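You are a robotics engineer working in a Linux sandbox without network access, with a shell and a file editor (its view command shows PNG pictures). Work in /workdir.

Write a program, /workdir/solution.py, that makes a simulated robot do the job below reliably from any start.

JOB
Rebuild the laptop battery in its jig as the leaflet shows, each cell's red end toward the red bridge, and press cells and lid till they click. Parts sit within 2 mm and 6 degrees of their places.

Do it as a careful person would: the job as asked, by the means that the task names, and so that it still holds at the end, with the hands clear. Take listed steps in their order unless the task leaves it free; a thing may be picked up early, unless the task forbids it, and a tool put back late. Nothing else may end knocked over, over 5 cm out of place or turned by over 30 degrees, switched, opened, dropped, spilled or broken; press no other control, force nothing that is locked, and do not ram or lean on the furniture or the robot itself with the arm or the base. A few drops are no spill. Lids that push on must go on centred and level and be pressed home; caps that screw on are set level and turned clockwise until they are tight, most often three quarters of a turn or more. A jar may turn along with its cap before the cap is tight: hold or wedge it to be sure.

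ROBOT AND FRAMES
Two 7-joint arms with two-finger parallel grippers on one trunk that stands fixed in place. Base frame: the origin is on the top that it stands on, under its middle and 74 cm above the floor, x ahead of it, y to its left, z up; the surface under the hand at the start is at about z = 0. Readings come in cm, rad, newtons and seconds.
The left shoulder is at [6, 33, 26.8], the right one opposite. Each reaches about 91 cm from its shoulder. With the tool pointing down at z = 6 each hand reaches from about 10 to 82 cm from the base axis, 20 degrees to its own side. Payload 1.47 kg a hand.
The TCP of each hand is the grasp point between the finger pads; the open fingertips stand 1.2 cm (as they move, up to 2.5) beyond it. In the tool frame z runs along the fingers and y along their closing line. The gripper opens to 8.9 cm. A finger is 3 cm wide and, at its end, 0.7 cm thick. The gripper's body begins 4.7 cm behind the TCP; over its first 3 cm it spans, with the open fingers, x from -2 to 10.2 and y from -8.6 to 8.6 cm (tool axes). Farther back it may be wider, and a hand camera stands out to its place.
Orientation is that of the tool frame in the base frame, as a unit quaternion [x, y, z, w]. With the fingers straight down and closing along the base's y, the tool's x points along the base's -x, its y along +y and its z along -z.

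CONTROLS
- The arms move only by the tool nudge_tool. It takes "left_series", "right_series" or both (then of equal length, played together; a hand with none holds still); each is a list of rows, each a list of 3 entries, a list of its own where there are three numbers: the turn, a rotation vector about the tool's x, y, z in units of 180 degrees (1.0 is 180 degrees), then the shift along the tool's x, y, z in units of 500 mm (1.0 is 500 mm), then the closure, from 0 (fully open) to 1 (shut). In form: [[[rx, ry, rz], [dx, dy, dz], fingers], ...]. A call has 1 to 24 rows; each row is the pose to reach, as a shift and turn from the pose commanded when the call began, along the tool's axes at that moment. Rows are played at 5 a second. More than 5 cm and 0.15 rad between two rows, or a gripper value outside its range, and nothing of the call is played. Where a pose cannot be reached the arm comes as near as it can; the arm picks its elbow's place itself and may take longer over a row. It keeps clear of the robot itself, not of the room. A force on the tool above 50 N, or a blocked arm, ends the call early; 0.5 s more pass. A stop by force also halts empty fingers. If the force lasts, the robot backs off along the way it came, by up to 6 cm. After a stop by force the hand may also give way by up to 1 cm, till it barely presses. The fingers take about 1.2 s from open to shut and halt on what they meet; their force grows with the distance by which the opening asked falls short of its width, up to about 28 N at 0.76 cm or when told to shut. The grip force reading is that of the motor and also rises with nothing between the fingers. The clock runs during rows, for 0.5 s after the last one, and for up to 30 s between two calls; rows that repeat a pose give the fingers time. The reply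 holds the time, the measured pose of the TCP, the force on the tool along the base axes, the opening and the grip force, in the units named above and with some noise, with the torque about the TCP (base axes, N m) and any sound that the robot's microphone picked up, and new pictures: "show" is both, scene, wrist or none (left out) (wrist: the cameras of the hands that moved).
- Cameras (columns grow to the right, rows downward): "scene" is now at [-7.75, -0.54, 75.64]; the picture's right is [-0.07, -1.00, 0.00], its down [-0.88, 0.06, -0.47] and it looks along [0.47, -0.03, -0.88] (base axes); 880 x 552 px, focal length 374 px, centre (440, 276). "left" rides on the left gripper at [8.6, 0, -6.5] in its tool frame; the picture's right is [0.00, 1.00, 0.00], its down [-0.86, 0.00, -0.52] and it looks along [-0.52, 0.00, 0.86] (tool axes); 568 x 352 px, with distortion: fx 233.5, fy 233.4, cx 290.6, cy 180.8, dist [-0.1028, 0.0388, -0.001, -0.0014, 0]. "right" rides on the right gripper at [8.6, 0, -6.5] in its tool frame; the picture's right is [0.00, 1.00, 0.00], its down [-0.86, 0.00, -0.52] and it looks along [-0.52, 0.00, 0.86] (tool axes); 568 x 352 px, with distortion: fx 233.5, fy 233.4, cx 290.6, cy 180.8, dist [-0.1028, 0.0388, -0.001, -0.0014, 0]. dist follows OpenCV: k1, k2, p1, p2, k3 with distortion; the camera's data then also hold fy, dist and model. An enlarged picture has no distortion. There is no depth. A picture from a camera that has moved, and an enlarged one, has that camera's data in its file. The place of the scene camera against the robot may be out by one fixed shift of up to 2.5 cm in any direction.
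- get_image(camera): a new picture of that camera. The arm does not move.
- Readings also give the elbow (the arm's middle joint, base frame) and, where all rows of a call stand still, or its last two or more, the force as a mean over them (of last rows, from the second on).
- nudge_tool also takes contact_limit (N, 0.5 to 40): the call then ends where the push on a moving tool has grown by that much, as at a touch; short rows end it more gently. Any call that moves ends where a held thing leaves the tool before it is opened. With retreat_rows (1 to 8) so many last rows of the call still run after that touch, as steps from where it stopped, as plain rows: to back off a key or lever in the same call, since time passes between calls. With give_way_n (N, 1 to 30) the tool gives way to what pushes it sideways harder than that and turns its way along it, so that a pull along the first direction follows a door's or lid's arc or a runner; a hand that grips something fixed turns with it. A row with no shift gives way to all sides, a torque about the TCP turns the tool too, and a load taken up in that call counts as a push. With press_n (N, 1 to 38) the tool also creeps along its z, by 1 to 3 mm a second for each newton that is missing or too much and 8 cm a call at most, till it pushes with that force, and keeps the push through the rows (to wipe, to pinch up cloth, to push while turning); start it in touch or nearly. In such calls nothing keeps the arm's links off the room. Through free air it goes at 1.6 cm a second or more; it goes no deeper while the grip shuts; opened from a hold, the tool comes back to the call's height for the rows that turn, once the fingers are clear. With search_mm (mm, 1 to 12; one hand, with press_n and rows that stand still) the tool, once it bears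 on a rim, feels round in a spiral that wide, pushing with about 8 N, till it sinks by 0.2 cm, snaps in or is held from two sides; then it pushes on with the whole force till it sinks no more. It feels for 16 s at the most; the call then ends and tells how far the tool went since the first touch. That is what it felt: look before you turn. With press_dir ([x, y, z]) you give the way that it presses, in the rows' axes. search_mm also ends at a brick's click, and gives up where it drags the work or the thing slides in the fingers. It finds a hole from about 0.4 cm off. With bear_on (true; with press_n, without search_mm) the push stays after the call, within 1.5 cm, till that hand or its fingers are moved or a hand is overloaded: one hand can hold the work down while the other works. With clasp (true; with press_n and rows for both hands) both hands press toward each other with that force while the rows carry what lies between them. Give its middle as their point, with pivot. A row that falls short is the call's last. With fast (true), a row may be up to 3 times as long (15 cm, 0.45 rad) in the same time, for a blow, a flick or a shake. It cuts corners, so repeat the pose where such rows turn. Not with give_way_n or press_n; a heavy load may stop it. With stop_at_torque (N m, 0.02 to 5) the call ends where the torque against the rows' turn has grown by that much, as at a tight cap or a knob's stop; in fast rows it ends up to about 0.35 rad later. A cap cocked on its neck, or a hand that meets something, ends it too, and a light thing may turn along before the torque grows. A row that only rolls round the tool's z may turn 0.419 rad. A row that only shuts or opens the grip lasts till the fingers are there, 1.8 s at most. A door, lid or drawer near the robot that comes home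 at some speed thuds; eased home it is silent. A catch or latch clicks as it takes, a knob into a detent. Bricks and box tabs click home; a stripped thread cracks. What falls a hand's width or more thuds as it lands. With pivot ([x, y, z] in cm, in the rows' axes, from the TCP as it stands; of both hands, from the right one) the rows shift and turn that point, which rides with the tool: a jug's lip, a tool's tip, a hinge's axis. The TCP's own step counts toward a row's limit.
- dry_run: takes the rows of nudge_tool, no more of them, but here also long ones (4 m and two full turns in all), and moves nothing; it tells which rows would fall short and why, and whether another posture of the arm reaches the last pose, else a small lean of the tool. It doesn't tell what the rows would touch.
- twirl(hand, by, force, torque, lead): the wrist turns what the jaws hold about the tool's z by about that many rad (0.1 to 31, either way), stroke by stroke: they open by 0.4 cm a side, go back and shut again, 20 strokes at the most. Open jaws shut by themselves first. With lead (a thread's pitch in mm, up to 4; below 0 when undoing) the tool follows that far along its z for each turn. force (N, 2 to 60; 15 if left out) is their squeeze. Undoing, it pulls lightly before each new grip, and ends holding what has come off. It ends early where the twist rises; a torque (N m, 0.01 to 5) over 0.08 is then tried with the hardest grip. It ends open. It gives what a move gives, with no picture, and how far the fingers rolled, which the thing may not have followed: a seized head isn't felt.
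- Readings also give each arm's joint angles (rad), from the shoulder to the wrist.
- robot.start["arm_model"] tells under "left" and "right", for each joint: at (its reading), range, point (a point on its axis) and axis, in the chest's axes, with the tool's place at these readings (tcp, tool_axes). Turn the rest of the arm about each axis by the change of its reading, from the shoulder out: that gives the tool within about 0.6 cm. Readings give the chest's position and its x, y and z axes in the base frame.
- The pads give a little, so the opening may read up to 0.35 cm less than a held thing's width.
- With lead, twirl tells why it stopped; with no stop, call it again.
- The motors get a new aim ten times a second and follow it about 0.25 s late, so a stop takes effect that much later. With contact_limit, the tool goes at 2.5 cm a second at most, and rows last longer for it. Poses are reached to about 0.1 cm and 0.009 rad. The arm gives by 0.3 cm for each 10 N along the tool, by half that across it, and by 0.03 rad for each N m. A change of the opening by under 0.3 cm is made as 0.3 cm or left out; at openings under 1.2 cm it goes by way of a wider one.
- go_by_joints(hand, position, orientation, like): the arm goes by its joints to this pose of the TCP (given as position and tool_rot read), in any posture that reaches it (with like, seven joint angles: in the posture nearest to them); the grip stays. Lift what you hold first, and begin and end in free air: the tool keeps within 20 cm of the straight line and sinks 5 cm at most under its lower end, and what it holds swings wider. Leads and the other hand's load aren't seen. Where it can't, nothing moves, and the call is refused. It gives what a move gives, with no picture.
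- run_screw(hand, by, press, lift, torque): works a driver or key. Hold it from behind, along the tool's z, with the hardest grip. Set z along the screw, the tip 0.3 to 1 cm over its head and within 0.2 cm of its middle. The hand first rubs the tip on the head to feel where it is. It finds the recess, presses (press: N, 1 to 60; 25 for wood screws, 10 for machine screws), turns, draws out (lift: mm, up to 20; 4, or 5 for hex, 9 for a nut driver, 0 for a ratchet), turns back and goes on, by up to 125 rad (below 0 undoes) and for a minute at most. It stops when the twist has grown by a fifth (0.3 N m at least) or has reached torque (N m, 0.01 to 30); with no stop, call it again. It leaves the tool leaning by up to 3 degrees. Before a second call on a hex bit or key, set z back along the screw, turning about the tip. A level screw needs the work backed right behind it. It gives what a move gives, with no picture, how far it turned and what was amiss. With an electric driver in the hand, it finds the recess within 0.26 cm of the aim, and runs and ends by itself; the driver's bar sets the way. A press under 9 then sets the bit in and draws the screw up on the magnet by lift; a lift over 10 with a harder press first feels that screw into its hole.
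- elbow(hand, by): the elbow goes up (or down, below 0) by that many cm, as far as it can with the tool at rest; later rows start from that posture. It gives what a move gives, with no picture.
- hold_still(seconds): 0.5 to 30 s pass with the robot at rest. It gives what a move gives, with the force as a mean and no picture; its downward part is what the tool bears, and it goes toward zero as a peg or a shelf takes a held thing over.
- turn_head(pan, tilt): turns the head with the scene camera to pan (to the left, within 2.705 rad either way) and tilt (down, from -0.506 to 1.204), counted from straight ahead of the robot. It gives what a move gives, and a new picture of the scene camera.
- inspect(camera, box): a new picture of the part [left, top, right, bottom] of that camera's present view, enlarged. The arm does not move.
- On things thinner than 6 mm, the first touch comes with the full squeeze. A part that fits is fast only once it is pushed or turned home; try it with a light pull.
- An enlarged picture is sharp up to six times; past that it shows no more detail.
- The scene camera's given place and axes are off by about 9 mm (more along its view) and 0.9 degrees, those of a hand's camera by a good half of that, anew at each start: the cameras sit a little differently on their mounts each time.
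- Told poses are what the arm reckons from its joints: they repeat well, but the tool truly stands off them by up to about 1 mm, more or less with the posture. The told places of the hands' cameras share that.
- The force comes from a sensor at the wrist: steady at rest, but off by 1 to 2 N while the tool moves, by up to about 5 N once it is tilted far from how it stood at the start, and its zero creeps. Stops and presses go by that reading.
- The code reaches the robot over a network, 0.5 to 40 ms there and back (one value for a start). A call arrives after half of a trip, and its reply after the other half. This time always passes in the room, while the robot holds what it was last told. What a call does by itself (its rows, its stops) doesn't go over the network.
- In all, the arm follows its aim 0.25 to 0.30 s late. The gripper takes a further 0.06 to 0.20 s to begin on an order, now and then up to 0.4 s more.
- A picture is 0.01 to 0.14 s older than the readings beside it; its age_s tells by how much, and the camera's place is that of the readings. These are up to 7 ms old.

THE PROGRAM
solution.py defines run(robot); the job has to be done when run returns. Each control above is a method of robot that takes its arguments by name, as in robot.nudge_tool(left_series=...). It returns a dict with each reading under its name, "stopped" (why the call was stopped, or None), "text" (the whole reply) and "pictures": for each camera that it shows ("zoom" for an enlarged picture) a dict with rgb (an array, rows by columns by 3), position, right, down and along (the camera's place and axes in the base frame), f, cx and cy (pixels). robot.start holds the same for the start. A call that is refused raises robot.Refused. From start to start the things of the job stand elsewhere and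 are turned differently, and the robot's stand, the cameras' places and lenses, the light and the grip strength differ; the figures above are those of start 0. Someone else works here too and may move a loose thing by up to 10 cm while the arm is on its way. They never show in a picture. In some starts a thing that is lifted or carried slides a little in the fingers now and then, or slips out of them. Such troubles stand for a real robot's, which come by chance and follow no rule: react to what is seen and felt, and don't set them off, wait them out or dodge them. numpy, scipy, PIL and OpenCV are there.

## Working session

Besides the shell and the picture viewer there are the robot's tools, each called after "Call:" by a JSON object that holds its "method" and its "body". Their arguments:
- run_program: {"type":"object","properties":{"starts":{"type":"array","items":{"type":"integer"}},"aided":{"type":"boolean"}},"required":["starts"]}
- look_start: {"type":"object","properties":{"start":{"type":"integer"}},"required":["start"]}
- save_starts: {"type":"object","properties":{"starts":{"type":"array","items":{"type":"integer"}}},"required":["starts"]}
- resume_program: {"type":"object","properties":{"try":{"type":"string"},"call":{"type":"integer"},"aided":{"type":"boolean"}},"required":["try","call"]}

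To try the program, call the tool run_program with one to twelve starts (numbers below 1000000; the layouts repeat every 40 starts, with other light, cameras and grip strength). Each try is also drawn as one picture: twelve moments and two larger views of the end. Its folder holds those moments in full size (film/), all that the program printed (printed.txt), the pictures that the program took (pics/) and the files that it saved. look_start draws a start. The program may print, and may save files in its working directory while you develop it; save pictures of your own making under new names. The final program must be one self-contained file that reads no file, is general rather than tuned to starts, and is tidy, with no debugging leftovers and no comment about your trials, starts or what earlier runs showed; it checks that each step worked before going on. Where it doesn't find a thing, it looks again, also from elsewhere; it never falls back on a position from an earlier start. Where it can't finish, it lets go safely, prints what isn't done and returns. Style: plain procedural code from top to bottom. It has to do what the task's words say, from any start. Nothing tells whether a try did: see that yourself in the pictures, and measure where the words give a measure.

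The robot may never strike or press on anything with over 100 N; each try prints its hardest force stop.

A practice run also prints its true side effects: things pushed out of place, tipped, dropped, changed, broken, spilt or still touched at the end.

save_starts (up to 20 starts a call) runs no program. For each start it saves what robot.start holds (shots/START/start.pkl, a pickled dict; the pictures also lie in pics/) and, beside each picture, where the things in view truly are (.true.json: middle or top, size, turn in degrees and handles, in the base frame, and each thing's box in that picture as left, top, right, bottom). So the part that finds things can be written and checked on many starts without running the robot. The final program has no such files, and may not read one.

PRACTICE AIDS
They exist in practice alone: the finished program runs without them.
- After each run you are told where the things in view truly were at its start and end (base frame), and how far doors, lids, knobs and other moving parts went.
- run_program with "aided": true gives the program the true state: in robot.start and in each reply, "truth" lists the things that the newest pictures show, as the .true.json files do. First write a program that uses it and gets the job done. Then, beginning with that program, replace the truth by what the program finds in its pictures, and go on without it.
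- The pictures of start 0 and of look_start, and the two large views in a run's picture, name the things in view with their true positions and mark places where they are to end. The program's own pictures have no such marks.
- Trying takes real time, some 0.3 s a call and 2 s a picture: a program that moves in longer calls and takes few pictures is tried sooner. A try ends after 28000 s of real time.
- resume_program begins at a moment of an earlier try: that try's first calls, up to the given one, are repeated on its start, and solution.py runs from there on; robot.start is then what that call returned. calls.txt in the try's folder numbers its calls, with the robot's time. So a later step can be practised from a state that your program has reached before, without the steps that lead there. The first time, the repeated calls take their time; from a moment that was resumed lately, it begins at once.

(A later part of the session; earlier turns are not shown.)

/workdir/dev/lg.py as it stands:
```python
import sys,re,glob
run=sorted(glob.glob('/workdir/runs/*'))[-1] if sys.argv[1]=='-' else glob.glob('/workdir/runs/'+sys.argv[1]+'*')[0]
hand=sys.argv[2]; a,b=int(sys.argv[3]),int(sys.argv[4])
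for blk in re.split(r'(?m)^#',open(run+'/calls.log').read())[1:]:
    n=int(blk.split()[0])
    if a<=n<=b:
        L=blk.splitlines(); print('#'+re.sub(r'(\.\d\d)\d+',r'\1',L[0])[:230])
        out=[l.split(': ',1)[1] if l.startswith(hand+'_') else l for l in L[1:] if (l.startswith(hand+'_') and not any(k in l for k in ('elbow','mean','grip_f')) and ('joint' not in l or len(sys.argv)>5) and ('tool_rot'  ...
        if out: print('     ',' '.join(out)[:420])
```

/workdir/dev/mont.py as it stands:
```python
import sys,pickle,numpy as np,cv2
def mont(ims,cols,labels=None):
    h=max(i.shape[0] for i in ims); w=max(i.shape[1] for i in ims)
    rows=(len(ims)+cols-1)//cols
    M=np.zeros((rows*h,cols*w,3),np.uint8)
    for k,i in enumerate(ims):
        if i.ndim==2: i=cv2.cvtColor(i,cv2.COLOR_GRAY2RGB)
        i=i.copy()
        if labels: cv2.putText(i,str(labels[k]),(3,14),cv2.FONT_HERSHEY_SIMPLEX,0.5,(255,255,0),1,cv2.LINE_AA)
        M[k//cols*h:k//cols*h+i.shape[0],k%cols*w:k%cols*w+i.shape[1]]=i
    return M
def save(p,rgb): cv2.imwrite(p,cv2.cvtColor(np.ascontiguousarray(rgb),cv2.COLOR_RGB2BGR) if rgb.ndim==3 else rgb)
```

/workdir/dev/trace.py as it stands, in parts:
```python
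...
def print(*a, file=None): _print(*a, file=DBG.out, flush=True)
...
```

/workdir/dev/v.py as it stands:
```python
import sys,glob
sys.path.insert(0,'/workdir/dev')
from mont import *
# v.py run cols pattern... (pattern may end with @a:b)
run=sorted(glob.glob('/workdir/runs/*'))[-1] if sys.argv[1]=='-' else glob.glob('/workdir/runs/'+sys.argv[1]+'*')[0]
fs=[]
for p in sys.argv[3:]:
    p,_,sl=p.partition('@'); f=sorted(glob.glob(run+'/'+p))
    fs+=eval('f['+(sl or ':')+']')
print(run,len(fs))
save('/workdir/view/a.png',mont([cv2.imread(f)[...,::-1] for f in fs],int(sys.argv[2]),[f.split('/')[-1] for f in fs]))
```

```bash
cd /workdir; for r in runs/017_* runs/018_* runs/019_*; do echo "== $r"; awk '/STEP 11/{f=1} f' $r/trace.txt | grep -E 'let go|seated|heard|held moved' | cut -c1-120; done 2>/dev/null | head -230
```

```text
== runs/017_start0
#451 t=682   held moved [-0.05 -0.03  0.12 -0.42 -0.47  0.02] [0.83]
#453 t=688   let go at [-0.   -0.    3.    0.05  0.29 -0.19]
#457 t=690   seated [-0.01 -0.04  0.07 -0.62  0.73 -0.12] [0.89, 0.9, 0.9] pressed
#464 t=702 heard: snap 29
#476 t=716   seated [-0.06  0.11  0.05 -0.55 -0.02  0.34] [0.85, 1.0, 1.0] home
== runs/017_start13
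== runs/017_start2
#439 t=664   held moved [ 0.08  0.01  0.02 -0.36  0.13 -0.12] [0.91]
#441 t=669   let go at [-0.   -0.01  3.05  0.01 -0.15 -0.4 ]
#445 t=672   seated [-0.02  0.02  0.1  -0.42  0.52 -0.1 ] [0.89, 1.0, 1.0] pressed
#452 t=684 heard: snap 29
#464 t=697   seated [-0.03  0.05  0.04 -0.49  0.18 -0.13] [1.0, 1.0, 1.0] home
== runs/017_start22
#468 t=720   held moved [ 0.01 -0.03  0.27  0.18  0.04  0.37] [0.9]
#470 t=725   let go at [-0.06  0.03  3.07 -0.11  0.16  0.11]
#474 t=727   seated [-0.06 -0.04  0.07 -0.22  1.07 -0.46] [0.87, 1.0, 1.0] pressed
#480 t=738 heard: snap 22
#492 t=752   seated [-0.01  0.07  0.01 -0.3   0.15  0.15] [1.0, 1.0, 1.0] home
== runs/017_start27
#457 t=685   held moved [-0.04  0.01  0.09 -0.01  0.36  0.08] [0.89]
#459 t=691   let go at [-0.03  0.06  3.03  0.12 -0.02  0.08]
#463 t=693   seated [-0.05  0.01  0.05 -0.72  0.81 -0.16] [0.75, 0.9, 0.9] pressed
#468 t=702 heard: snap 15
#480 t=716   seated [-0.06  0.11  0.03 -0.49  0.09  0.38] [0.83, 0.99, 0.99] home
== runs/017_start39
#424 t=652   held moved [-0.01 -0.02 -0.01 -0.1  -0.12  0.14] [0.9]
#426 t=657   let go at [-0.02  0.05  3.03  0.06  0.13 -0.28]
#430 t=660   seated [-0.04  0.05  0.14 -0.78  0.27  0.15] [0.72, 0.93, 0.93] pressed
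#437 t=672 heard: snap 29
#449 t=686   seated [-0.01  0.06 -0.   -0.91  0.18  0.14] [0.86, 0.99, 0.99] home
== runs/018_start13
#553 t=845   held moved [ 0.02  0.02  0.01 -1.01  0.    0.13] [0.92]
#555 t=850   let go at [-0.02  0.04  3.03  0.1   0.1  -0.17]
#559 t=853   seated [-0.04 -0.    0.06 -0.66  0.72  0.07] [0.89, 0.91, 0.91] pressed
#565 t=863 heard: snap 22
#577 t=877   seated [-0.02  0.06 -0.02 -0.74  0.19  0.24] [1.0, 0.99, 0.99] home
== runs/018_start44
#514 t=778   held moved [-0.05 -0.01 -0.   -0.04 -0.33 -0.14] [0.88]
#516 t=783   let go at [-0.05  0.05  3.11  0.04  0.03 -0.32]
#520 t=785   seated [-0.03  0.03  0.18 -0.91  0.    0.03] [0.72, 1.0, 1.0] pressed
#527 t=797 heard: snap 29
#539 t=811   seated [-0.08  0.11  0.08 -0.81 -0.08  0.3 ] [0.73, 1.0, 1.0] home
== runs/018_start45
#522 t=786   held moved [-0.02 -0.03  0.03  0.42 -0.4   0.18] [0.87]
#524 t=792   let go at [ 0.02 -0.01  2.93  0.12 -0.14 -0.24]
#528 t=794   seated [-0.01  0.02  0.1  -0.56  0.1   0.24] [0.88, 1.0, 1.0] pressed
#534 t=804 heard: snap 22
#546 t=818   seated [ 0.01  0.06 -0.   -0.7  -0.02  0.18] [1.0, 1.0, 1.0] home
== runs/018_start48
#537 t=822   held moved [-0.04 -0.03  0.05 -0.53 -0.05  0.08] [0.94]
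#539 t=828   let go at [-0.01  0.04  3.   -0.03  0.05 -0.39]
#543 t=830   seated [-0.05  0.01  0.06 -0.81  0.7  -0.09] [0.89, 0.92, 0.92] pressed
#550 t=843 heard: snap 29
#562 t=857   seated [-0.03  0.07 -0.01 -0.87  0.12  0.14] [1.0, 1.0, 1.0] home
== runs/018_start50
#615 t=936   held moved [-0.02  0.    0.71 -0.41  0.09 -0.29] [1.0]
#617 t=941   let go at [-0.06  0.02  3.05  0.05  0.02 -0.15]
#621 t=943   seated [-0.04 -0.02  0.07 -0.6   0.7  -0.28] [0.9, 0.9, 0.9] pressed
#628 t=955 heard: snap 29
#640 t=968   seated [-0.01  0.07 -0.02 -0.75  0.17  0.22] [1.0, 0.99, 0.99] home
== runs/018_start53
#580 t=888   held moved [-0.02 -0.02  0.06 -0.07 -0.18 -0.3 ] [0.72]
#582 t=893   let go at [-0.01  0.02  3.19  0.05 -0.41 -0.17]
#586 t=895   seated [-0.03  0.01  0.04 -0.86  1.05 -0.33] [0.87, 0.93, 0.93] pressed
#591 t=904 heard: snap 15
#603 t=918   seated [-0.02  0.06 -0.02 -0.76  0.32  0.14] [0.94, 0.97, 0.97] home
== runs/018_start55
#543 t=813   held moved [ 0.02 -0.02  0.01 -0.51 -0.44 -0.15] [0.73]
#545 t=818   let go at [-0.01  0.03  3.12 -0.12 -0.41 -0.19]
#549 t=820   seated [-0.    0.    0.06 -0.39  0.69 -0.14] [0.89, 0.9, 0.9] pressed
#555 t=831 heard: snap 22
#567 t=844   seated [-0.02  0.09  0.   -0.33  0.19  0.15] [1.0, 1.0, 1.0] home
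== runs/018_start58
#423 t=630   held moved [ 0.04  0.01  0.08 -0.34  0.69  0.24] [0.68, 0.63, 0.68, 0.68, 0.68, 0.68, 0.35, 0.76]
#425 t=636   let go at [ 0.02 -0.01  3.24 -0.27 -0.06 -0.02]
#429 t=638   seated [ 0.01  0.02  0.09 -0.26  0.66 -0.37] [0.88, 1.0, 1.0] pressed
#435 t=648 heard: snap 22
#447 t=664   seated [ 0.01  0.05  0.04 -0.26  0.13 -0.15] [1.0, 1.0, 1.0] home
== runs/018_start59
#462 t=680   held moved [ 0.06 -0.   -0.03 -0.21  0.22  0.09] [0.87]
#464 t=686   let go at [ 0.01  0.04  3.2  -0.1  -0.56  0.24]
#468 t=688   seated [-0.01 -0.02  0.07 -0.28  0.67 -0.12] [0.89, 0.89, 0.89] pressed
#474 t=698 heard: snap 22
#486 t=713   seated [-0.01  0.07  0.   -0.35  0.14  0.09] [1.0, 1.0, 1.0] home
== runs/018_start60
#437 t=662   held moved [-0.28  0.02  0.13 -0.05  0.3  -0.31] [0.67, 0.67, 0.68, 0.63, 0.67, 0.68, 0.45, 0.68, 0.34, 0.5
#442 t=667   held moved [ 0.03 -0.   -0.03  0.05 -0.71  0.  ] [0.68, 0.68, 0.59, 0.68, 0.68, 0.68, 0.43, 0.68, 0.68, 0.5
#447 t=671   held moved [ 0.   -0.   -0.01 -0.12 -0.3   0.06] [0.7]
#452 t=676   held moved [ 0.29 -0.04 -0.11  0.07 -0.73  0.35] [0.66, 0.66, 0.66, 0.7, 0.65, 0.66, 0.45, 0.66, 0.66, 0.57
#457 t=680   held moved [-0.33  0.05  0.12  0.16  0.09 -0.32] [0.69, 0.69, 0.69, 0.69, 0.69, 0.69, 0.63, 0.36, 0.36, 0.6
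#462 t=686   held moved [ 0.01  0.   -0.04 -0.03 -2.22 -0.01] [0.66, 0.66, 0.58, 0.66, 0.58, 0.66, 0.42, 0.66, 0.66, 0.5
#467 t=691   held moved [ 0.01 -0.02 -0.04  0.03 -0.92  0.1 ] [0.65, 0.64, 0.58, 0.64, 0.65, 0.64, 0.42, 0.65, 0.64, 0.5
#472 t=695   held moved [ 0.03 -0.   -0.01 -0.06 -0.05  0.02] [0.71]
#481 t=712   let go at [  0.22 -10.46   2.16   2.17  -4.65  -0.27]
#492 t=725   seated [ 0.  0.  0.  0. -0.  0.] [0.03, 0.39, 0.23] out
#517 t=765   held moved [-0.1  -0.06  0.01  0.24  0.33 -0.22] [0.96]
#519 t=770   let go at [ 0.05  0.02  3.06  0.02  0.   -0.2 ]
#523 t=773   seated [ 0.04 -0.02  0.13 -0.83 -0.06  0.15] [0.98, 1.0, 1.0] pressed
#530 t=785 heard: snap 29
#542 t=798   seated [ 0.01  0.03  0.01 -0.95  0.41 -0.27] [1.0, 1.0, 1.0] home
== runs/018_start72
#416 t=623   held moved [ 1.74  0.02 -0.04 -0.25 -0.09 -0.22] [0.47, 0.91]
#419 t=625   held moved [-0.02 -0.01  0.02 -0.19 -0.04 -0.04] [0.8]
#421 t=630   let go at [-0.02  0.04  2.93 -0.09  0.3   0.  ]
#425 t=632   seated [-0.01  0.03  0.03 -0.67  0.86 -0.26] [0.92, 0.92, 0.92] pressed
#431 t=643 heard: snap 22
#443 t=657   seated [-0.02  0.06 -0.01 -0.6   0.28  0.1 ] [1.0, 1.0, 1.0] home
== runs/018_start78
== runs/019_start41
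#416 t=637   held moved [ 0.04  0.04 -0.06 -0.39 -0.01  0.04] [0.94]
#418 t=642   let go at [-0.02  0.04  3.05  0.12 -0.05 -0.33]
#422 t=644   seated [-0.07  0.02  0.15 -0.7   0.13  0.03] [0.8, 1.0, 1.0, 0.41] pressed
#429 t=656 heard: snap 29
#441 t=671   seated [-0.02  0.07 -0.   -0.82  0.13  0.13] [1.0, 1.0, 1.0, 0.49] home
== runs/019_start43
#511 t=786   held moved [-0.03 -0.02  0.04 -0.47 -0.14 -0.01] [1.0]
#513 t=791   let go at [-0.01  0.06  2.97 -0.2   0.13 -0.4 ]
#517 t=794   seated [-0.05  0.02  0.11 -0.53  0.25 -0.17] [0.99, 1.0, 1.0, 0.42] pressed
#523 t=804 heard: snap 22
#535 t=818   seated [-0.03  0.05  0.02 -0.41  0.13 -0.04] [1.0, 1.0, 1.0, 0.51] home
== runs/019_start46
#457 t=692   held moved [ 0.05 -0.05  0.02  0.36  0.47  0.06] [0.92]
#462 t=698   held moved [-0.02 -0.01  0.03 -0.08 -0.13 -0.11] [0.96]
#467 t=703   held moved [ 0.01  0.   -0.02  0.3   0.1   0.05] [0.96]
#469 t=708   let go at [ 0.05  0.1   3.24 -0.19 -0.56  0.16]
#473 t=711   seated [ 0.02  0.01  0.07 -0.53  0.69 -0.2 ] [0.9, 1.0, 1.0, 0.42] pressed
#479 t=721 heard: snap 22
#491 t=735   seated [-0.03  0.07  0.03 -0.54  0.09  0.05] [1.0, 1.0, 1.0, 0.5] home
== runs/019_start47
#464 t=694   held moved [-0.07 -0.03  0.11 -0.06 -0.32  0.09] [0.7, 0.69, 0.69, 0.7, 0.69, 0.7, 0.33, 0.69, 0.7, 0.7, 0.
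#466 t=700   let go at [-0.03  0.04  3.1  -0.07  0.06 -0.29]
#470 t=702   seated [ 0.    0.03  0.07 -0.85  0.58 -0.2 ] [0.89, 1.0, 1.0, 0.42] pressed
#477 t=714 heard: snap 29
#489 t=728   seated [-0.01  0.04  0.01 -0.78  0.19 -0.03] [1.0, 1.0, 1.0, 0.5] home
== runs/019_start49
#483 t=756   held moved [-0.12 -0.01  0.02 -0.07 -0.24  0.01] [0.88]
#485 t=761   let go at [ 0.01  0.04  3.    0.05  0.13 -0.14]
#489 t=763   seated [-0.03  0.    0.1  -0.42  0.6  -0.16] [0.89, 1.0, 1.0, 0.42] pressed
#495 t=774 heard: snap 22
#507 t=788   seated [-0.03  0.05  0.03 -0.47  0.1  -0.03] [1.0, 1.0, 1.0, 0.51] home
== runs/019_start50
#519 t=788   held moved [ 0.02 -0.    0.07 -0.48 -0.61 -0.14] [0.77]
#521 t=793   let go at [-0.05  0.02  2.98  0.06  0.33 -0.22]
#525 t=795   seated [-0.04 -0.01  0.04 -0.75  0.9  -0.31] [0.75, 0.89, 0.89, 0.42] pressed
#532 t=807 heard: snap 29
#544 t=820   seated [-0.07  0.09  0.05 -0.61  0.02  0.25] [0.83, 1.0, 1.0, 0.49] home
== runs/019_start51
#513 t=813   held moved [ 0.    0.    0.07 -0.54  0.1  -0.18] [0.96]
#515 t=818   let go at [-0.01  0.04  3.16  0.03 -0.35 -0.16]
#519 t=821   seated [-0.02 -0.01  0.08 -0.87  0.89 -0.32] [0.87, 1.0, 1.0, 0.43] pressed
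#525 t=832 heard: snap 22
#537 t=846   seated [-0.02  0.04  0.02 -1.07  0.11 -0.  ] [0.97, 1.0, 1.0, 0.48] home
== runs/019_start52
#484 t=733   held moved [-0.02 -0.02 -0.02 -0.28  0.23 -0.27] [0.92]
#486 t=738   let go at [ 0.02  0.02  3.19 -0.17 -0.59 -0.08]
#490 t=741   seated [-0.04 -0.02  0.04 -0.31  1.31 -0.44] [0.72, 0.75, 0.75, 0.44] pressed
#495 t=750 heard: snap 15
#507 t=764   seated [ 0.02  0.07 -0.01 -0.4   0.08  0.26] [0.83, 0.97, 0.97, 0.49] home
== runs/019_start54
#498 t=793   held moved [-0.1  -0.02  0.06 -0.32 -0.12  0.2 ] [0.82]
#500 t=798   let go at [-0.04  0.06  3.07  0.11  0.1  -0.37]
#504 t=801   seated [-0.03 -0.03  0.07 -0.57  1.06 -0.27] [0.78, 0.92, 0.92, 0.35] pressed
#511 t=813 heard: snap 29
#523 t=827   seated [-0.09  0.09  0.06 -0.68 -0.02  0.22] [0.76, 0.94, 0.94, 0.45] home
== runs/019_start56
#529 t=793   held moved [-0.05 -0.05  0.1  -0.69 -0.4   0.01] [0.83]
#531 t=798   let go at [-0.05  0.01  3.   -0.07  0.29 -0.29]
#535 t=800   seated [-0.04 -0.01  0.06 -0.97  0.91 -0.46] [0.89, 0.9, 0.9, 0.43] pressed
#540 t=809 heard: snap 15
#552 t=824   seated [-0.07  0.09  0.01 -0.8   0.09  0.31] [0.83, 0.98, 0.98, 0.47] home
== runs/019_start57
#555 t=866   held moved [-0.06 -0.    0.05 -0.54 -0.43  0.18] [0.87]
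#557 t=871   let go at [-0.03  0.03  3.    0.12  0.34 -0.2 ]
#561 t=873   seated [-0.02 -0.03  0.06 -0.74  0.93 -0.14] [0.9, 0.9, 0.9, 0.42] pressed
#567 t=884 heard: snap 22
#579 t=898   seated [-0.01  0.06 -0.   -0.83  0.14  0.16] [0.98, 1.0, 1.0, 0.5] home
== runs/019_start78
#439 t=652   held moved [ 0.02 -0.03  0.05 -0.88 -0.34 -0.21] [0.78]
#444 t=657   held moved [-0.02 -0.    0.02 -0.17 -0.04 -0.02] [0.79]
#446 t=662   let go at [-0.09  0.03  3.3   0.37  0.34 -0.04]
#450 t=664   seated [-0.25 -0.05  0.36  1.    0.26  0.22] [0.38, 0.88, 0.88, 0.43] pressed
#478 t=705   seated [-0.31  0.08  0.27 -0.52 -0.81  0.41] [0.64, 1.0, 1.0, 0.46] pressed
#506 t=745   seated [-0.57  0.07  0.23 -0.59 -1.06  0.42] [0.64, 1.0, 1.0, 0.42] out
#521 t=771   seated [-0.52  0.03  0.18 -0.97 -0.96  0.18] [0.57, 0.88, 0.88, 0.38] out
#536 t=795   held moved [ 0.1  -0.05 -0.04  0.   -0.04 -0.32] [0.87]
#538 t=801   let go at [-0.07  0.02  3.    0.17 -0.11 -0.45]
#542 t=803   seated [ 0.03  0.03  0.06 -0.89  0.12  0.25] [0.99, 1.0, 1.0, 0.43] pressed
#549 t=814 heard: snap 29
#561 t=828   seated [ 0.01  0.06 -0.02 -0.71 -0.08  0.35] [1.0, 1.0, 1.0, 0.41] home
```

```bash
cd /workdir; python dev/v.py 019_start78 2 'fit_0439_held*' 'fit_0444_held*' 'fit_0450_mis*' 'fit_0506_mis*'; python dev/lg.py 019_start78 right 436 478 | cut -c1-200
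```

```text
/workdir/runs/019_start78 8
#436 go_by_joints {'hand': 'left', 'position': [43.48, 17.44, 27.21], 'like': [0.14, -0.14, 0.01, 2.09, 0.41, 1.37, 1.09], 'orientation': [0.84, 0.48, -0.18, 0.10]}
      [30.81, -5.14, 11.49] [0.9, 0.0, -0.1] [0.0, 0.14, 0.02] 6.01
#437 nudge_tool {'right_series': array([ 0.   , -0.   ,  0.   ,  0.00, -0.00,  4.5  ,  1.   ]), 'contact_limit': 4}
      [30.86, -5.08, 7.04] [0.8, 0.1, 0.0] [0.0, 0.11, 0.01] 6.01
#438 inspect {'camera': 'right', 'box': [2, 1, 564, 350]}
#439 inspect {'camera': 'left', 'box': [192, 112, 365, 219]}
#440 nudge_tool {'right_series': array([ 0.00,  0.00,  0.00, -0.03,  0.05,  0.45,  1.   ]), 'contact_limit': 5}
      [30.77, -5.07, 6.57] [0.8, 0.3, 0.1] [-0.02, 0.11, 0.01] 6.01
#441 nudge_tool {'right_series': array([-0.   , -0.   ,  0.   , -0.00,  0.02,  2.2  ,  1.   ]), 'contact_limit': 5}
      [30.82, -5.0, 5.07] [0.7, 0.2, 0.7] [0.01, 0.08, 0.02] 6.01 stopped in row 16 (right hand): the force on the tool changed by as much as was asked; the commanded pose now lies on the row's line, 
#442 nudge_tool {'right_series': array([ 0.   , -0.   ,  0.   ,  0.00, -0.02, -2.02 ,  1.   ])}
      [30.7, -5.02, 7.08] [0.7, 0.1, 0.0] [-0.01, 0.09, 0.02] 6.01
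#443 inspect {'camera': 'right', 'box': [0, 1, 562, 350]}
#444 inspect {'camera': 'left', 'box': [192, 112, 365, 219]}
#445 nudge_tool {'right_series': array([0.00, 0.   , 0.   , 0.01, 0.01, 0.48 , 1.   ]), 'contact_limit': 5}
      [30.81, -5.03, 6.61] [0.5, 0.1, 0.0] [-0.01, 0.07, 0.01] 6.01
#446 nudge_tool {'right_series': array([ 0.   , -0.   ,  0.   , -0.01 ,  0.03,  2.2  ,  1.   ]), 'contact_limit': 5}
      [30.81, -4.99, 5.06] [1.0, -0.2, 0.7] [-0.01, 0.12, 0.02] 6.01 stopped in row 16 (right hand): the force on the tool changed by as much as was asked; the commanded pose now lies on the row's lin
#447 nudge_tool {'right_series': array([0.   , 0.   , 0.   , 0.   , 0.   , 0.   , 0.20])}
      [30.78, -5.0, 5.03] [0.8, 0.2, 0.3] [-0.02, 0.12, 0.03] 7.13
#448 nudge_tool {'right_series': array([ 0.   , -0.   ,  0.   , -0.   , -0.   , -5.5  ,  0.20])}
      [30.62, -4.99, 10.58] [0.6, 0.2, 0.2] [-0.02, 0.09, 0.02] 7.13
#449 inspect {'camera': 'right', 'box': [27, 0, 538, 316]}
#450 inspect {'camera': 'left', 'box': [192, 112, 365, 219]}
#451 nudge_tool {'right_series': array([0.   , 0.   , 0.   , 0.   , 0.   , 0.   , 0.99])}
      [30.65, -5.01, 10.57] [0.7, 0.1, 0.2] [0.0, 0.1, 0.0] 0.0
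#452 nudge_tool {'right_series': array([-0.00, -0.00, -0.00,  0.18, -0.23,  1.82,  0.99])}
      [30.95, -5.28, 8.71] [0.7, 0.3, 0.4] [-0.03, 0.11, 0.01] 0.0
#453 nudge_tool {'right_series': array([ 0.   , -0.   , -0.   ,  0.00, -0.00,  3.   ,  0.99]), 'contact_limit': 3}
      [30.97, -5.18, 6.79] [0.9, 0.0, 1.0] [-0.02, 0.15, 0.02] 0.0 stopped in row 10 (right hand): the force on the tool changed by as much as was asked; the commanded pose now lies on the row's line,
#454 nudge_tool {'right_series': array([-0.   , -0.   , -0.   ,  0.   ,  0.   ,  0.   ,  0.99]), 'press_n': 8}
      [31.04, -5.13, 6.58] [0.1, 0.2, 7.0] [-0.11, 0.09, 0.01] 0.0
#455 nudge_tool {'right_series': array([-0.   , -0.   , -0.   ,  0.   ,  0.   ,  0.   ,  0.99]), 'press_n': 15}
      [31.04, -5.07, 6.5] [-2.3, -2.3, 14.9] [-0.24, 0.2, -0.01] 0.0
#456 nudge_tool {'right_series': array([-0.   , -0.   , -0.   ,  0.   ,  0.   ,  0.   ,  0.99]), 'press_n': 22}
      [31.06, -5.03, 6.48] [-4.6, -4.1, 21.8] [-0.31, 0.23, 0.0] 0.0
#457 nudge_tool {'right_series': array([-0.   , -0.   , -0.   ,  0.   ,  0.   ,  0.   ,  0.99]), 'press_n': 29}
      [31.08, -4.99, 6.48] [-7.4, -4.6, 28.8] [-0.4, 0.29, -0.01] 0.0
#458 nudge_tool {'right_series': array([-0.   , -0.   , -0.   ,  0.   ,  0.   ,  0.   ,  0.99]), 'press_n': 37}
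      [31.07, -4.93, 6.49] [-8.0, -7.0, 35.8] [-0.51, 0.29, 0.02] 0.0
#459 nudge_tool {'right_series': array([ 0.   , -0.   ,  0.   , -0.00,  0.00, -1.94,  0.99])}
      [30.93, -5.19, 6.88] [0.5, 0.1, 0.2] [0.0, 0.08, 0.02] 0.0
#460 nudge_tool {'right_series': array([-0.   ,  0.   ,  0.00,  8.53, -0.00, -1.86,  0.99])}
      [31.02, -13.8, 8.74] [0.7, 0.1, 0.0] [-0.01, 0.1, 0.02] 0.0
#461 nudge_tool {'right_series': array([ 0.   , -0.   , -0.   ,  0.00, -0.00,  3.   ,  0.99]), 'contact_limit': 3}
      [31.06, -13.72, 6.74] [0.6, 0.1, 1.3] [-0.02, 0.09, 0.02] 0.0 stopped in row 11 (right hand): the force on the tool changed by as much as was asked; the commanded pose now lies on the row's line
#462 nudge_tool {'right_series': array([-0.   , -0.   , -0.   ,  0.   ,  0.   ,  0.   ,  0.99]), 'press_n': 8}
      [31.11, -13.68, 6.7] [-1.3, -1.1, 7.7] [-0.12, 0.14, 0.0] 0.0
#463 nudge_tool {'right_series': array([-0.   , -0.   , -0.   ,  0.   ,  0.   ,  0.   ,  0.99]), 'press_n': 15}
      [31.12, -13.65, 6.68] [-2.5, -2.8, 15.0] [-0.2, 0.15, 0.02] 0.0
#464 nudge_tool {'right_series': array([-0.   , -0.   , -0.   ,  0.   ,  0.   ,  0.   ,  0.99]), 'press_n': 22}
      [31.17, -13.64, 6.65] [-5.1, -2.9, 22.5] [-0.19, 0.23, -0.1] 0.0
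#465 nudge_tool {'right_series': array([-0.   , -0.   , -0.   ,  0.   ,  0.   ,  0.   ,  0.99]), 'press_n': 29}
      [31.2, -13.59, 6.59] [-7.2, -4.2, 29.2] [-0.3, 0.29, -0.04] 0.0
#466 nudge_tool {'right_series': array([-0.   , -0.   , -0.   ,  0.   ,  0.   ,  0.   ,  0.99]), 'press_n': 37}
      [31.2, -13.55, 6.57] [-10.9, -4.1, 37.2] [-0.35, 0.36, -0.08] 0.0
#467 nudge_tool {'right_series': array([ 0.   , -0.   ,  0.   , -0.00,  0.00, -1.98,  0.99])}
      [31.03, -13.77, 7.02] [0.7, 0.1, 0.2] [0.0, 0.09, 0.01] 0.0
#468 nudge_tool {'right_series': array([ -0.00,   0.   ,   0.00, -18.04,  -0.06,  -1.70,   0.99])}
      [30.95, 4.29, 8.74] [0.7, 0.0, 0.3] [0.01, 0.1, 0.01] 0.0
#469 nudge_tool {'right_series': array([ 0.   , -0.   , -0.   ,  0.00, -0.00,  3.   ,  0.99]), 'contact_limit': 3}
      [30.99, 4.31, 6.43] [0.7, 0.0, 0.9] [0.0, 0.1, 0.03] 0.0 stopped in row 12 (right hand): the force on the tool changed by as much as was asked; the commanded pose now lies on the row's line, as 
#470 nudge_tool {'right_series': array([-0.   , -0.   , -0.   , -0.   , -0.   ,  0.   ,  0.99]), 'press_n': 8}
      [31.02, 4.35, 6.39] [-1.1, -0.5, 6.9] [-0.11, 0.12, -0.02] 0.0
#471 nudge_tool {'right_series': array([-0.   , -0.   , -0.   , -0.   , -0.   ,  0.   ,  0.99]), 'press_n': 15}
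      [31.02, 4.43, 6.33] [-1.4, -3.1, 14.5] [-0.26, 0.16, -0.06] 0.0
#472 nudge_tool {'right_series': array([-0.   , -0.   , -0.   , -0.   , -0.   ,  0.   ,  0.99]), 'press_n': 22}
      [31.05, 4.48, 6.34] [-3.8, -4.4, 21.1] [-0.34, 0.19, -0.1] 0.0
#473 nudge_tool {'right_series': array([-0.   , -0.   , -0.   , -0.   , -0.   ,  0.   ,  0.99]), 'press_n': 29}
      [31.03, 4.58, 6.3] [-6.0, -7.1, 28.8] [-0.46, 0.24, -0.12] 0.0
#474 nudge_tool {'right_series': array([-0.   , -0.   , -0.   , -0.   , -0.   ,  0.   ,  0.99]), 'press_n': 37}
      [31.04, 4.68, 6.3] [-8.2, -8.8, 36.9] [-0.56, 0.32, -0.15] 0.0
#475 nudge_tool {'right_series': array([ 0.   , -0.   ,  0.   , -0.00,  0.00, -2.32 ,  0.99])}
      [30.95, 4.3, 6.83] [0.9, 0.1, 0.6] [0.0, 0.13, 0.01] 0.0
#476 nudge_tool {'right_series': array([-0.   ,  0.   , -0.00,  0.01,  0.08, -4.42 ,  0.99])}
      [30.87, 4.22, 11.33] [0.5, 0.1, 0.3] [0.0, 0.07, 0.02] 0.0
#477 inspect {'camera': 'right', 'box': [71, 0, 509, 271]}
#478 inspect {'camera': 'left', 'box': [194, 113, 365, 219]}
```

```bash
cd /workdir; cat > dev/t32.py <<'E'
import glob,re,collections,numpy as np
st=collections.defaultdict(list)
for f in sorted(glob.glob('runs/01[6-9]_*/trace.txt')):
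    part=None;n=0
    for l in open(f):
        m=re.search(r'STEP (\d+) (.*)',l)
        if m: part=m.group(2).split()[-1]
        m=re.search(r'seated \[(.*?)\] \[.*\] (\w+)',l)
        if m:
            v=np.array(m.group(1).split(),float)
            st[part,m.group(2)].append((v,f.split('/')[1],l.split()[0]))
for k,v in st.items():
    a=np.array([x[0] for x in v])
    print(k,len(v),'z',np.percentile(a[:,2],[0,10,50,90,100]).round(2))
    if k[1]!='home':
        for x in sorted(v,key=lambda x:-x[0][2])[:6]: print('    ',x)
E
python dev/t32.py
```

```text
('board', 'home') 30 z [-0.02 -0.01  0.    0.01  0.02]
('bridge', 'home') 116 z [-0.03 -0.01 -0.    0.01  0.03]
('cell', 'pressed') 172 z [-0.12 -0.03 -0.01  0.01  0.04]
     (array([ 0.03, -0.1 ,  0.04,  0.  ,  1.69, -0.72]), '019_start52', '#252')
     (array([ 0.01, -0.05,  0.03, -0.  ,  0.25, -0.14]), '018_start45', '#240')
     (array([ 0.01, -0.04,  0.03, -0.  , -0.07, -0.16]), '019_start57', '#241')
     (array([ 0.02, -0.05,  0.02, -0.  ,  0.27, -0.22]), '017_start13', '#449')
     (array([ 0.01, -0.01,  0.02,  0.  , -0.3 ,  0.4 ]), '017_start27', '#305')
     (array([ 0.01, -0.05,  0.02, -0.  ,  1.32, -0.68]), '018_start44', '#245')
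('cell', 'home') 171 z [-0.12 -0.03  0.    0.02  0.05]
('lid', 'pressed') 30 z [0.03 0.04 0.07 0.15 0.36]
     (array([-0.25, -0.05,  0.36,  1.  ,  0.26,  0.22]), '019_start78', '#450')
     (array([-0.31,  0.08,  0.27, -0.52, -0.81,  0.41]), '019_start78', '#478')
     (array([-0.03,  0.03,  0.18, -0.91,  0.  ,  0.03]), '018_start44', '#520')
     (array([-0.07,  0.02,  0.15, -0.7 ,  0.13,  0.03]), '019_start41', '#422')
     (array([-0.04,  0.05,  0.14, -0.78,  0.27,  0.15]), '017_start39', '#430')
     (array([ 0.04, -0.02,  0.13, -0.83, -0.06,  0.15]), '018_start60', '#523')
('lid', 'home') 28 z [-0.02 -0.02  0.01  0.05  0.08]
('cell', 'out') 8 z [0. 0. 0. 0. 0.]
     (array([-0.,  0.,  0.,  0.,  0.,  0.]), '018_start44', '#430')
     (array([ 0.,  0.,  0.,  0., -0., -0.]), '018_start48', '#298')
     (array([ 0.,  0.,  0.,  0.,  0., -0.]), '019_start43', '#200')
     (array([ 0., -0., -0., -0.,  0., -0.]), '019_start49', '#205')
     (array([ 0., -0.,  0.,  0., -0.,  0.]), '019_start50', '#359')
     (array([ 0.,  0.,  0., -0.,  0.,  0.]), '019_start56', '#407')
('lid', 'out') 3 z [0.   0.04 0.18 0.22 0.23]
     (array([-0.57,  0.07,  0.23, -0.59, -1.06,  0.42]), '019_start78', '#506')
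     (array([-0.52,  0.03,  0.18, -0.97, -0.96,  0.18]), '019_start78', '#521')
     (array([ 0.,  0.,  0.,  0., -0.,  0.]), '018_start60', '#492')
('bridge', 'out') 9 z [0. 0. 0. 0. 0.]
     (array([ 0.,  0., -0., -0.,  0.,  0.]), '018_start78', '#98')
     (array([ 0.,  0.,  0., -0., -0., -0.]), '018_start78', '#115')
     (array([-0., -0.,  0., -0.,  0., -0.]), '018_start78', '#131')
     (array([0., 0., 0., 0., 0., 0.]), '018_start78', '#147')
     (array([-0., -0.,  0., -0.,  0., -0.]), '018_start78', '#163')
     (array([ 0.,  0.,  0., -0., -0., -0.]), '018_start78', '#179')
```

View /workdir/view/a.png

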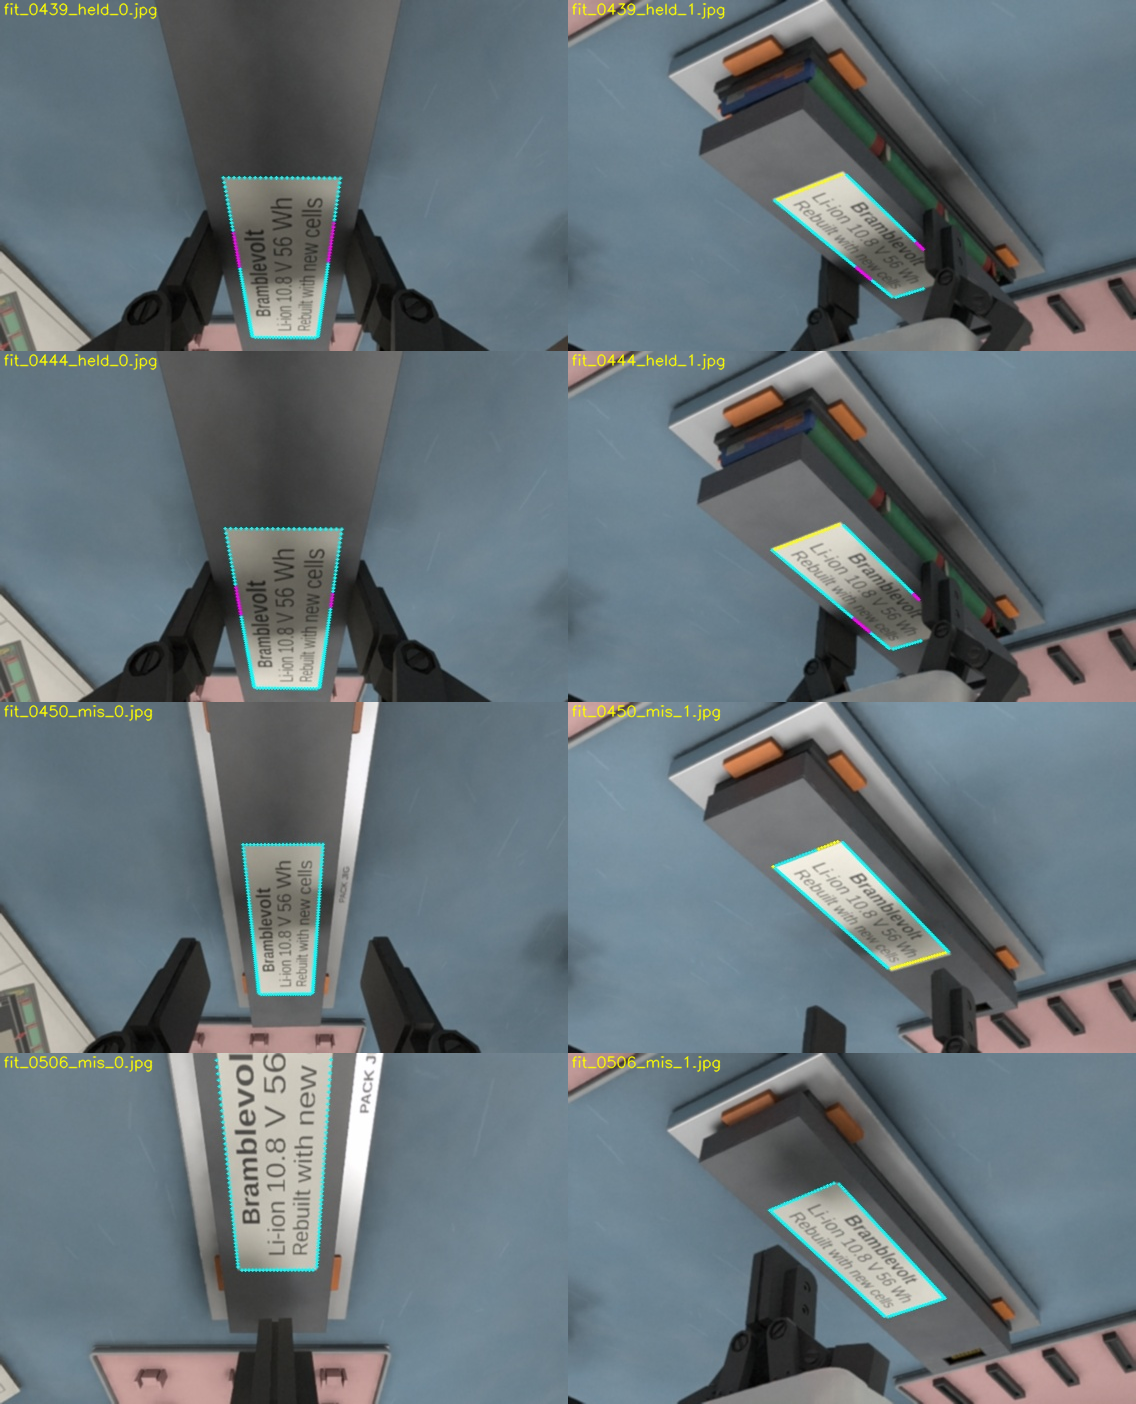

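```bash
cd /workdir; for s in 49 54; do echo == $s; grep -n -B7 -A9 'no clear way' runs/019_start$s/trace.txt | cut -c1-200; done; grep -c -i refus runs/019_*/calls.log
```

```text
== 49
119-#274 t=431   press
120-#277 t=437 heard: snap 
121-#282 t=440   jig [ 25.8   -0.26   0.05 -90.07   0.01   0.04] [0.72, 0.96] [-0.1  -0.06 -0.12  0.03 -0.02  0.03]
122-#282 t=440   seated [-0.   -0.01  0.01 -0.    1.3  -0.85] [0.85, 0.85, 0.87, 0.44] home
123-== checkpoint 7_282 at call 282
124-#282 t=440 STEP 7 cell
125-#288 t=451 spot cell [0.92]
126:#288 t=451 TROUBLE the right arm has no clear way
127:travel: the right arm has no clear way
128-#290 t=454 spot cell [0.92]
129:#290 t=454 TROUBLE the right arm has no clear way
130:travel: the right arm has no clear way
131-#296 t=463 spot cell [0.91, 0.0]
132-#299 t=468 match cell [ 24.05  34.92   1.81 -86.82 -18.15  -0.19] 0.86
133-#299 t=468 hold left cost 7.5 fit width 1.8 lean 24 bite [2.7 0.6] held [  0.    0.    1.9 180.    0.  180. ]
134-#302 t=472 refine [ 0.    0.01  0.    0.   -0.01  0.06] [0.84, 0.8]
135-#305 t=479 reach True [-0.01 -0.03 -0.26 -0.14 -0.1  -0.1 ]
136-#306 t=480 grasp gap 1.82
137-#314 t=492   jig [ 25.79  -0.23   0.   -90.09  -0.09   0.  ] [0.91, 0.75] [-0.04 -0.   -0.03  0.04  0.02  0.08]
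138-#314 t=492   held moved [ 0.    0.04 -0.11 -0.    0.54 -0.06] [0.84]
139-#316 t=497   let go at [-8.36  1.87  2.99  0.21  0.04  0.02]
== 54
161-#376 t=570 survey board: red bridge: blue bridge: white bridge:(10,-28)(22,-49)(10,28)(22,-45)(60,-67) cell: lid:(36,-36)(32,-0)
162-#380 t=581 spot cell [0.96]
163-#385 t=592 spot cell [0.96]
164-#390 go_by_joints REFUSED it found no way there; nothing moved [ 0.45   0.262  0.112  1.958 -0.005  1.353  2.091] [ 1.167  0.86   0.417  1.063 -0.405  1.321  2.09 ]
165-#393 go_by_joints REFUSED it found no way there; nothing moved [ 0.763  0.232  0.19   1.906 -0.506  1.653  2.094] [ 1.167  0.86   0.417  1.063 -0.405  1.321  2.09 ]
166-#396 go_by_joints REFUSED it found no way there; nothing moved [ 0.972  0.506 -0.136  1.655 -0.136  1.232  2.094] [ 1.167  0.86   0.417  1.063 -0.405  1.321  2.09 ]
167-#400 go_by_joints REFUSED it found no way there; nothing moved [ 0.571  0.417  0.323  1.758 -0.265  1.745  2.084] [ 1.167  0.86   0.417  1.063 -0.405  1.321  2.09 ]
168:#400 t=625 TROUBLE the right arm has no clear way
169:travel: the right arm has no clear way
170-#403 t=630 spot cell [0.92]
171-#408 go_by_joints REFUSED it found no way there; nothing moved [ 0.438  0.267  0.126  1.951 -0.005  1.358  2.093] [ 1.166  0.86   0.418  1.064 -0.406  1.321  2.09 ]
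172-#411 go_by_joints REFUSED it found no way there; nothing moved [ 0.764  0.244  0.194  1.895 -0.508  1.66   2.096] [ 1.166  0.86   0.418  1.064 -0.406  1.321  2.09 ]
173-#414 go_by_joints REFUSED it found no way there; nothing moved [ 0.967  0.504 -0.134  1.655 -0.134  1.232  2.094] [ 1.166  0.86   0.418  1.064 -0.406  1.321  2.09 ]
174-#418 go_by_joints REFUSED it found no way there; nothing moved [ 0.579  0.422  0.316  1.751 -0.265  1.751  2.084] [ 1.166  0.86   0.418  1.064 -0.406  1.321  2.09 ]
175:#418 t=656 TROUBLE the right arm has no clear way
176:travel: the right arm has no clear way
177-#423 t=668 spot cell [0.96]
178-#425 t=672 match cell [17.51 33.77  0.9  53.   -0.12 -0.  ] 0.97
179-#425 t=672 hold left cost 11.8 free width 6.5 lean 30 bite [1.26 0.55] held [ -0.     0.     1.92  90.     0.   180.  ]
180-#429 t=678 refine [-0.02  0.01 -0.01 -0.01  0.03  0.04] [0.97, 0.99]
181-#431 t=684 reach True [-0.02  0.    0.04  0.04 -0.04  0.13]
182-#432 t=686 grasp gap 6.47
183-#434 t=688 put down
184-#440 t=700   let go at [-0.44 11.82  0.95 23.02  0.01 30.09]
185-#447 t=712 spot cell [0.98, 0.88, 0.65]
runs/019_start41/calls.log:0
runs/019_start43/calls.log:0
runs/019_start46/calls.log:0
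runs/019_start47/calls.log:0
runs/019_start49/calls.log:0
runs/019_start50/calls.log:0
runs/019_start51/calls.log:0
runs/019_start52/calls.log:0
runs/019_start54/calls.log:0
runs/019_start56/calls.log:0
runs/019_start57/calls.log:0
runs/019_start78/calls.log:0
```

```bash
cd /workdir; cat dev/b.sh dev/build.sh; cat dev/debug.py 2>/dev/null | head -120; ls dev; sed -n 1,60p runs/018_start78/trace.txt | cut -c1-170
```

```text
#!/bin/bash
# b.sh [checkpoint]: traced build
cd /workdir; cat src/*.py dev/debug.py dev/trace.py > solution.py; echo "RESUME='$1'" >> solution.py; python3 -m py_compile solution.py && python3 -m pyflakes solution.py 2>/dev/null | grep -v redefinition | head
#!/bin/bash
# build.sh [experiment file]
cd /workdir; cat src/*.py > solution.py
if [ -n "$1" ]; then cat dev/debug.py "$@" >> solution.py; fi
python3 -m py_compile solution.py

# ================= development wrapper (not in the final program) =================
import pickle, time, traceback, os, json
np.set_printoptions(precision=3, suppress=True, linewidth=170)
DBG = Record(n=0, fits=[], log=open('calls.log', 'w'))
def six(T): return np.r_[T[:3,3],Rotation.from_matrix(T[:3,:3]).as_euler('ZYX',degrees=True)]
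def dif(A, B): d = between(A, B); return np.r_[d[:3], np.degrees(d[3:])]
_call = call
def call(control, **a):
    DBG.n += 1
    try: r = _call(control, **a)
    except Exception as e:
        DBG.n -= 1; print(f'#{DBG.n} {control} REFUSED {e}', joints(a.get('hand','left')), np.array(a.get('like',0))); raise
    DBG.log.write(f'#{DBG.n} {control} { {k: (v if "series" not in k else np.r_[v[-1][0], np.array(v[-1][1]) * 50, v[-1][2]]) for k, v in a.items()} }\n{r["text"]}\n'); DBG.log.flush()
    return r
def checkpoint(name):
    pickle.dump((DBG.n, {k: v for k, v in vars(now).items() if k not in ('robot', 'readings')}), open(f'cp_{name}.pkl', 'wb'))
    print(f'== checkpoint {name} at call {DBG.n}')
def restore(robot, path):
    DBG.n, d = pickle.load(open(path, 'rb')); vars(now).update(d); now.robot, now.readings = robot, dict(robot.start); now.done = STEPS[:len(now.done)]
def draw(view,shape,pose,covers=(),reach=.1,gain=1.3,im=None):
    if im is None: im=(255*(np.clip(view.rgb,0,255)/255)**(1/gain)).astype(np.uint8)
    P,N,ok=edges(view,shape,pose,reach,list(covers)+[solid(c,-.03)@inv(pose) for _,c in shape])
    m=(P*N).sum(1)
    for p,o,e,z in zip(project(view,P),ok,m,P[:,2]):
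        c=(255,0,255) if not o else (0,255,255) if abs(e)<max(.06,1.2*z/view.f) else (255,255,0)
        cv2.circle(im,tuple((p*16).astype(int)),18,c,-1,cv2.LINE_AA,4)
    return im
def show(tag, views, shape, pose, covers=()):
    for k, v in enumerate(views):
        cv2.imwrite(f'fit_{DBG.n:04d}_{tag}_{k}.jpg', draw(v, shape, pose, covers)[..., ::-1])
def keep(tag, **d):
    d = {k: ([Record(**{**vars(x), 'rgb': x.rgb.astype(np.uint8)}) for x in v] if k == 'views' else v) for k, v in d.items()}
    pickle.dump(d, open(f'keep_{DBG.n:04d}_{tag}.pkl', 'wb'))
b.sh
ba.py
base.py
build.sh
cal3.pkl
cal4.pkl
carve.py
debug.py
kin.py
ksim.py
lg.py
m2.py
m3.py
m4.pkl
meas.py
mont.py
off.py
sub.py
t1.py
t10.py
t11.py
t12.py
t13.py
t14.py
t15.py
t16.py
t17.py
t18.py
t19.py
t2.py
t20.py
t21.py
t22.py
t23.py
t24.py
t25.py
t26.py
t27.py
t28.py
t29.py
t3.py
t30.py
t31.py
t32.py
t4.py
t5.py
t6.py
t7.py
t8.py
t9.py
trace.py
v.py
x1.py
x2.py
x3.py
x4.py
x5.py
xlib.py
zm.py
#1 t=0 room [ 50.92  72.13  50.98 -28.98  19.02]
#21 t=24 cal left [ 30.83  -5.17   0.   -90.36   0.    -0.  ] [ 0.12 -0.5   0.41  0.2  -0.11  0.77] 0.81 [1.06 1.   0.97]
#34 t=41 cal right [ 30.93  -5.11   0.   -90.     0.     0.  ] [ 0.2   0.14  0.73 -0.64  0.29  0.46] 0.83 [1.01 1.   1.04]
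#36 t=41 room [ 53.49  74.76  53.77 -24.42  17.18]
== checkpoint 0 at call 36
== checkpoint 0_36 at call 36
#36 t=41 STEP 0 board
#40 t=41 survey board:(50,-23) red bridge:(40,-27) blue bridge:(25,-27) white bridge:(30,-27)(35,-27)(50,-23)(40,-66) cell:(31,41)(51,25)(48,11)(41,26)(18,21)(33,10) lid:
#43 t=48 spot board [1.0]
#45 t=49 match board [ 48.75 -22.7    1.97 -80.79  -0.43  -0.01] 0.99
#45 t=49 hold right cost 6.1 final True width 0.9 lean 0 bite [2.67 0.8 ] held [  0.     0.3    2.58 -90.     0.   180.  ]
#49 t=55 refine [ 0.05  0.   -0.09  0.06  0.06  0.07] [0.89, 1.0]
#51 t=62 reach True [-0.07 -0.04 -0.06  0.08 -0.03  0.22]
#52 t=63 grasp gap 0.93
#64 t=80   jig [ 30.91  -5.16   0.02 -90.05   0.14   0.1 ] [0.81, 0.84] [ 0.03 -0.1   0.05 -0.05 -0.3  -0.4 ]
#64 t=80   held moved [ 0.1  -0.07 -0.03  0.16 -0.9   0.04] [0.93]
#66 t=84   let go at [10.87  0.03  2.54  0.11  0.12  0.19]
#70 t=86   jig [ 30.9   -5.2    0.03 -90.16   0.05   0.07] [0.85, 0.85] [ 0.02 -0.06  0.04 -0.06 -0.13 -0.44]
#70 t=86   seated [-0.01  0.04  0.01  0.59 -0.13  0.15] [0.89, 0.89, 0.89] home
== checkpoint 1_70 at call 70
#70 t=86 STEP 1 red bridge
#76 t=96 spot red bridge [0.85]
#78 t=100 match red bridge [ 39.5  -27.     1.55  -0.03  -0.    -0.  ] 0.88
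#78 t=100 hold right cost 2.9 final True width 0.4 lean 0 bite [2.77 0.75] held [ -0.     0.     2.31  90.     0.   180.  ]
#81 t=106 refine [ 0.   -0.01 -0.01 -0.01 -0.05 -0.  ] [0.83, 0.65]
#83 t=112 reach True [-0.03  0.   -0.04 -0.01  0.11 -0.19]
#84 t=113 grasp gap 0.4
#87 t=117 STOP go_by_joints stopped (right hand): the held thing left the tool; the commanded pose is now the measured one
#87 t=117 TROUBLE the right arm was stopped (right hand): the held thing left the tool; the commanded pose is now the measured one
#87 t=117 TROUBLE the red bridge slipped out
fit_part: the red bridge slipped out
#87 t=117 put down
#87 t=117   let go at [ 15.57   5.61   9.13 128.52  -0.    -0.16]
#91 t=121 check jig [ 30.9   -5.2    0.03 -90.16   0.05   0.07]
#98 t=130   jig [ 30.97  -5.16   0.01 -90.17   0.14   0.08] [0.85, 0.83] [ 0.08 -0.15  0.08 -0.04 -0.28 -0.42]
#98 t=130   seated [ 0.  0. -0. -0.  0.  0.] [0.1, 0.28, 0.23] out
#103 t=139 spot red bridge [0.96]
#105 t=142 match red bridge [ 38.73 -22.08   1.   -77.44  73.55 -90.7 ] 0.94
#105 t=142 TROUBLE the red bridge offers no hold as it lies
fit_part: the red bridge offers no hold as it lies
#108 t=146 check jig [ 30.97  -5.16   0.01 -90.17   0.14   0.08]
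#115 t=155   jig [ 30.98  -5.17  -0.02 -90.19   0.12   0.1 ] [0.85, 0.82] [ 0.09 -0.12  0.14 -0.07 -0.33 -0.39]
#115 t=155   seated [ 0.  0.  0. -0. -0. -0.] [0.12, 0.26, 0.21] out
#119 t=162 spot red bridge [0.88]
#121 t=167 match red bridge [ 38.72 -22.04   0.85 -83.33  73.69 -96.4 ] 0.94
#121 t=167 TROUBLE the red bridge offers no hold as it lies
fit_part: the red bridge offers no hold as it lies
#124 t=170 check jig [ 30.98  -5.17  -0.02 -90.19   0.12   0.1 ]
#131 t=179   jig [ 30.98  -5.18  -0.01 -90.2    0.11   0.1 ] [0.85, 0.81] [ 0.08 -0.17  0.08 -0.1  -0.31 -0.33]
#131 t=179   seated [-0. -0.  0. -0.  0. -0.] [0.09, 0.26, 0.15] out
#135 t=186 spot red bridge [0.89]
#137 t=190 match red bridge [ 38.75 -22.06   0.97 -82.94  73.39 -96.07] 0.96
#137 t=190 TROUBLE the red bridge offers no hold as it lies
fit_part: the red bridge offers no hold as it lies
#140 t=193 check jig [ 30.98  -5.18  -0.01 -90.2    0.11   0.1 ]
#147 t=202   jig [ 30.95  -5.16   0.   -90.2    0.12   0.11] [0.86, 0.8] [ 0.09 -0.14  0.09 -0.08 -0.31 -0.37]
#147 t=202   seated [0. 0. 0. 0. 0. 0.] [0.11, 0.28, 0.19] out
#151 t=209 spot red bridge [0.87]
#153 t=212 match red bridge [ 38.74 -22.07   0.96 -83.57  73.27 -96.71] 0.96
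#153 t=212 TROUBLE the red bridge offers no hold as it lies
```

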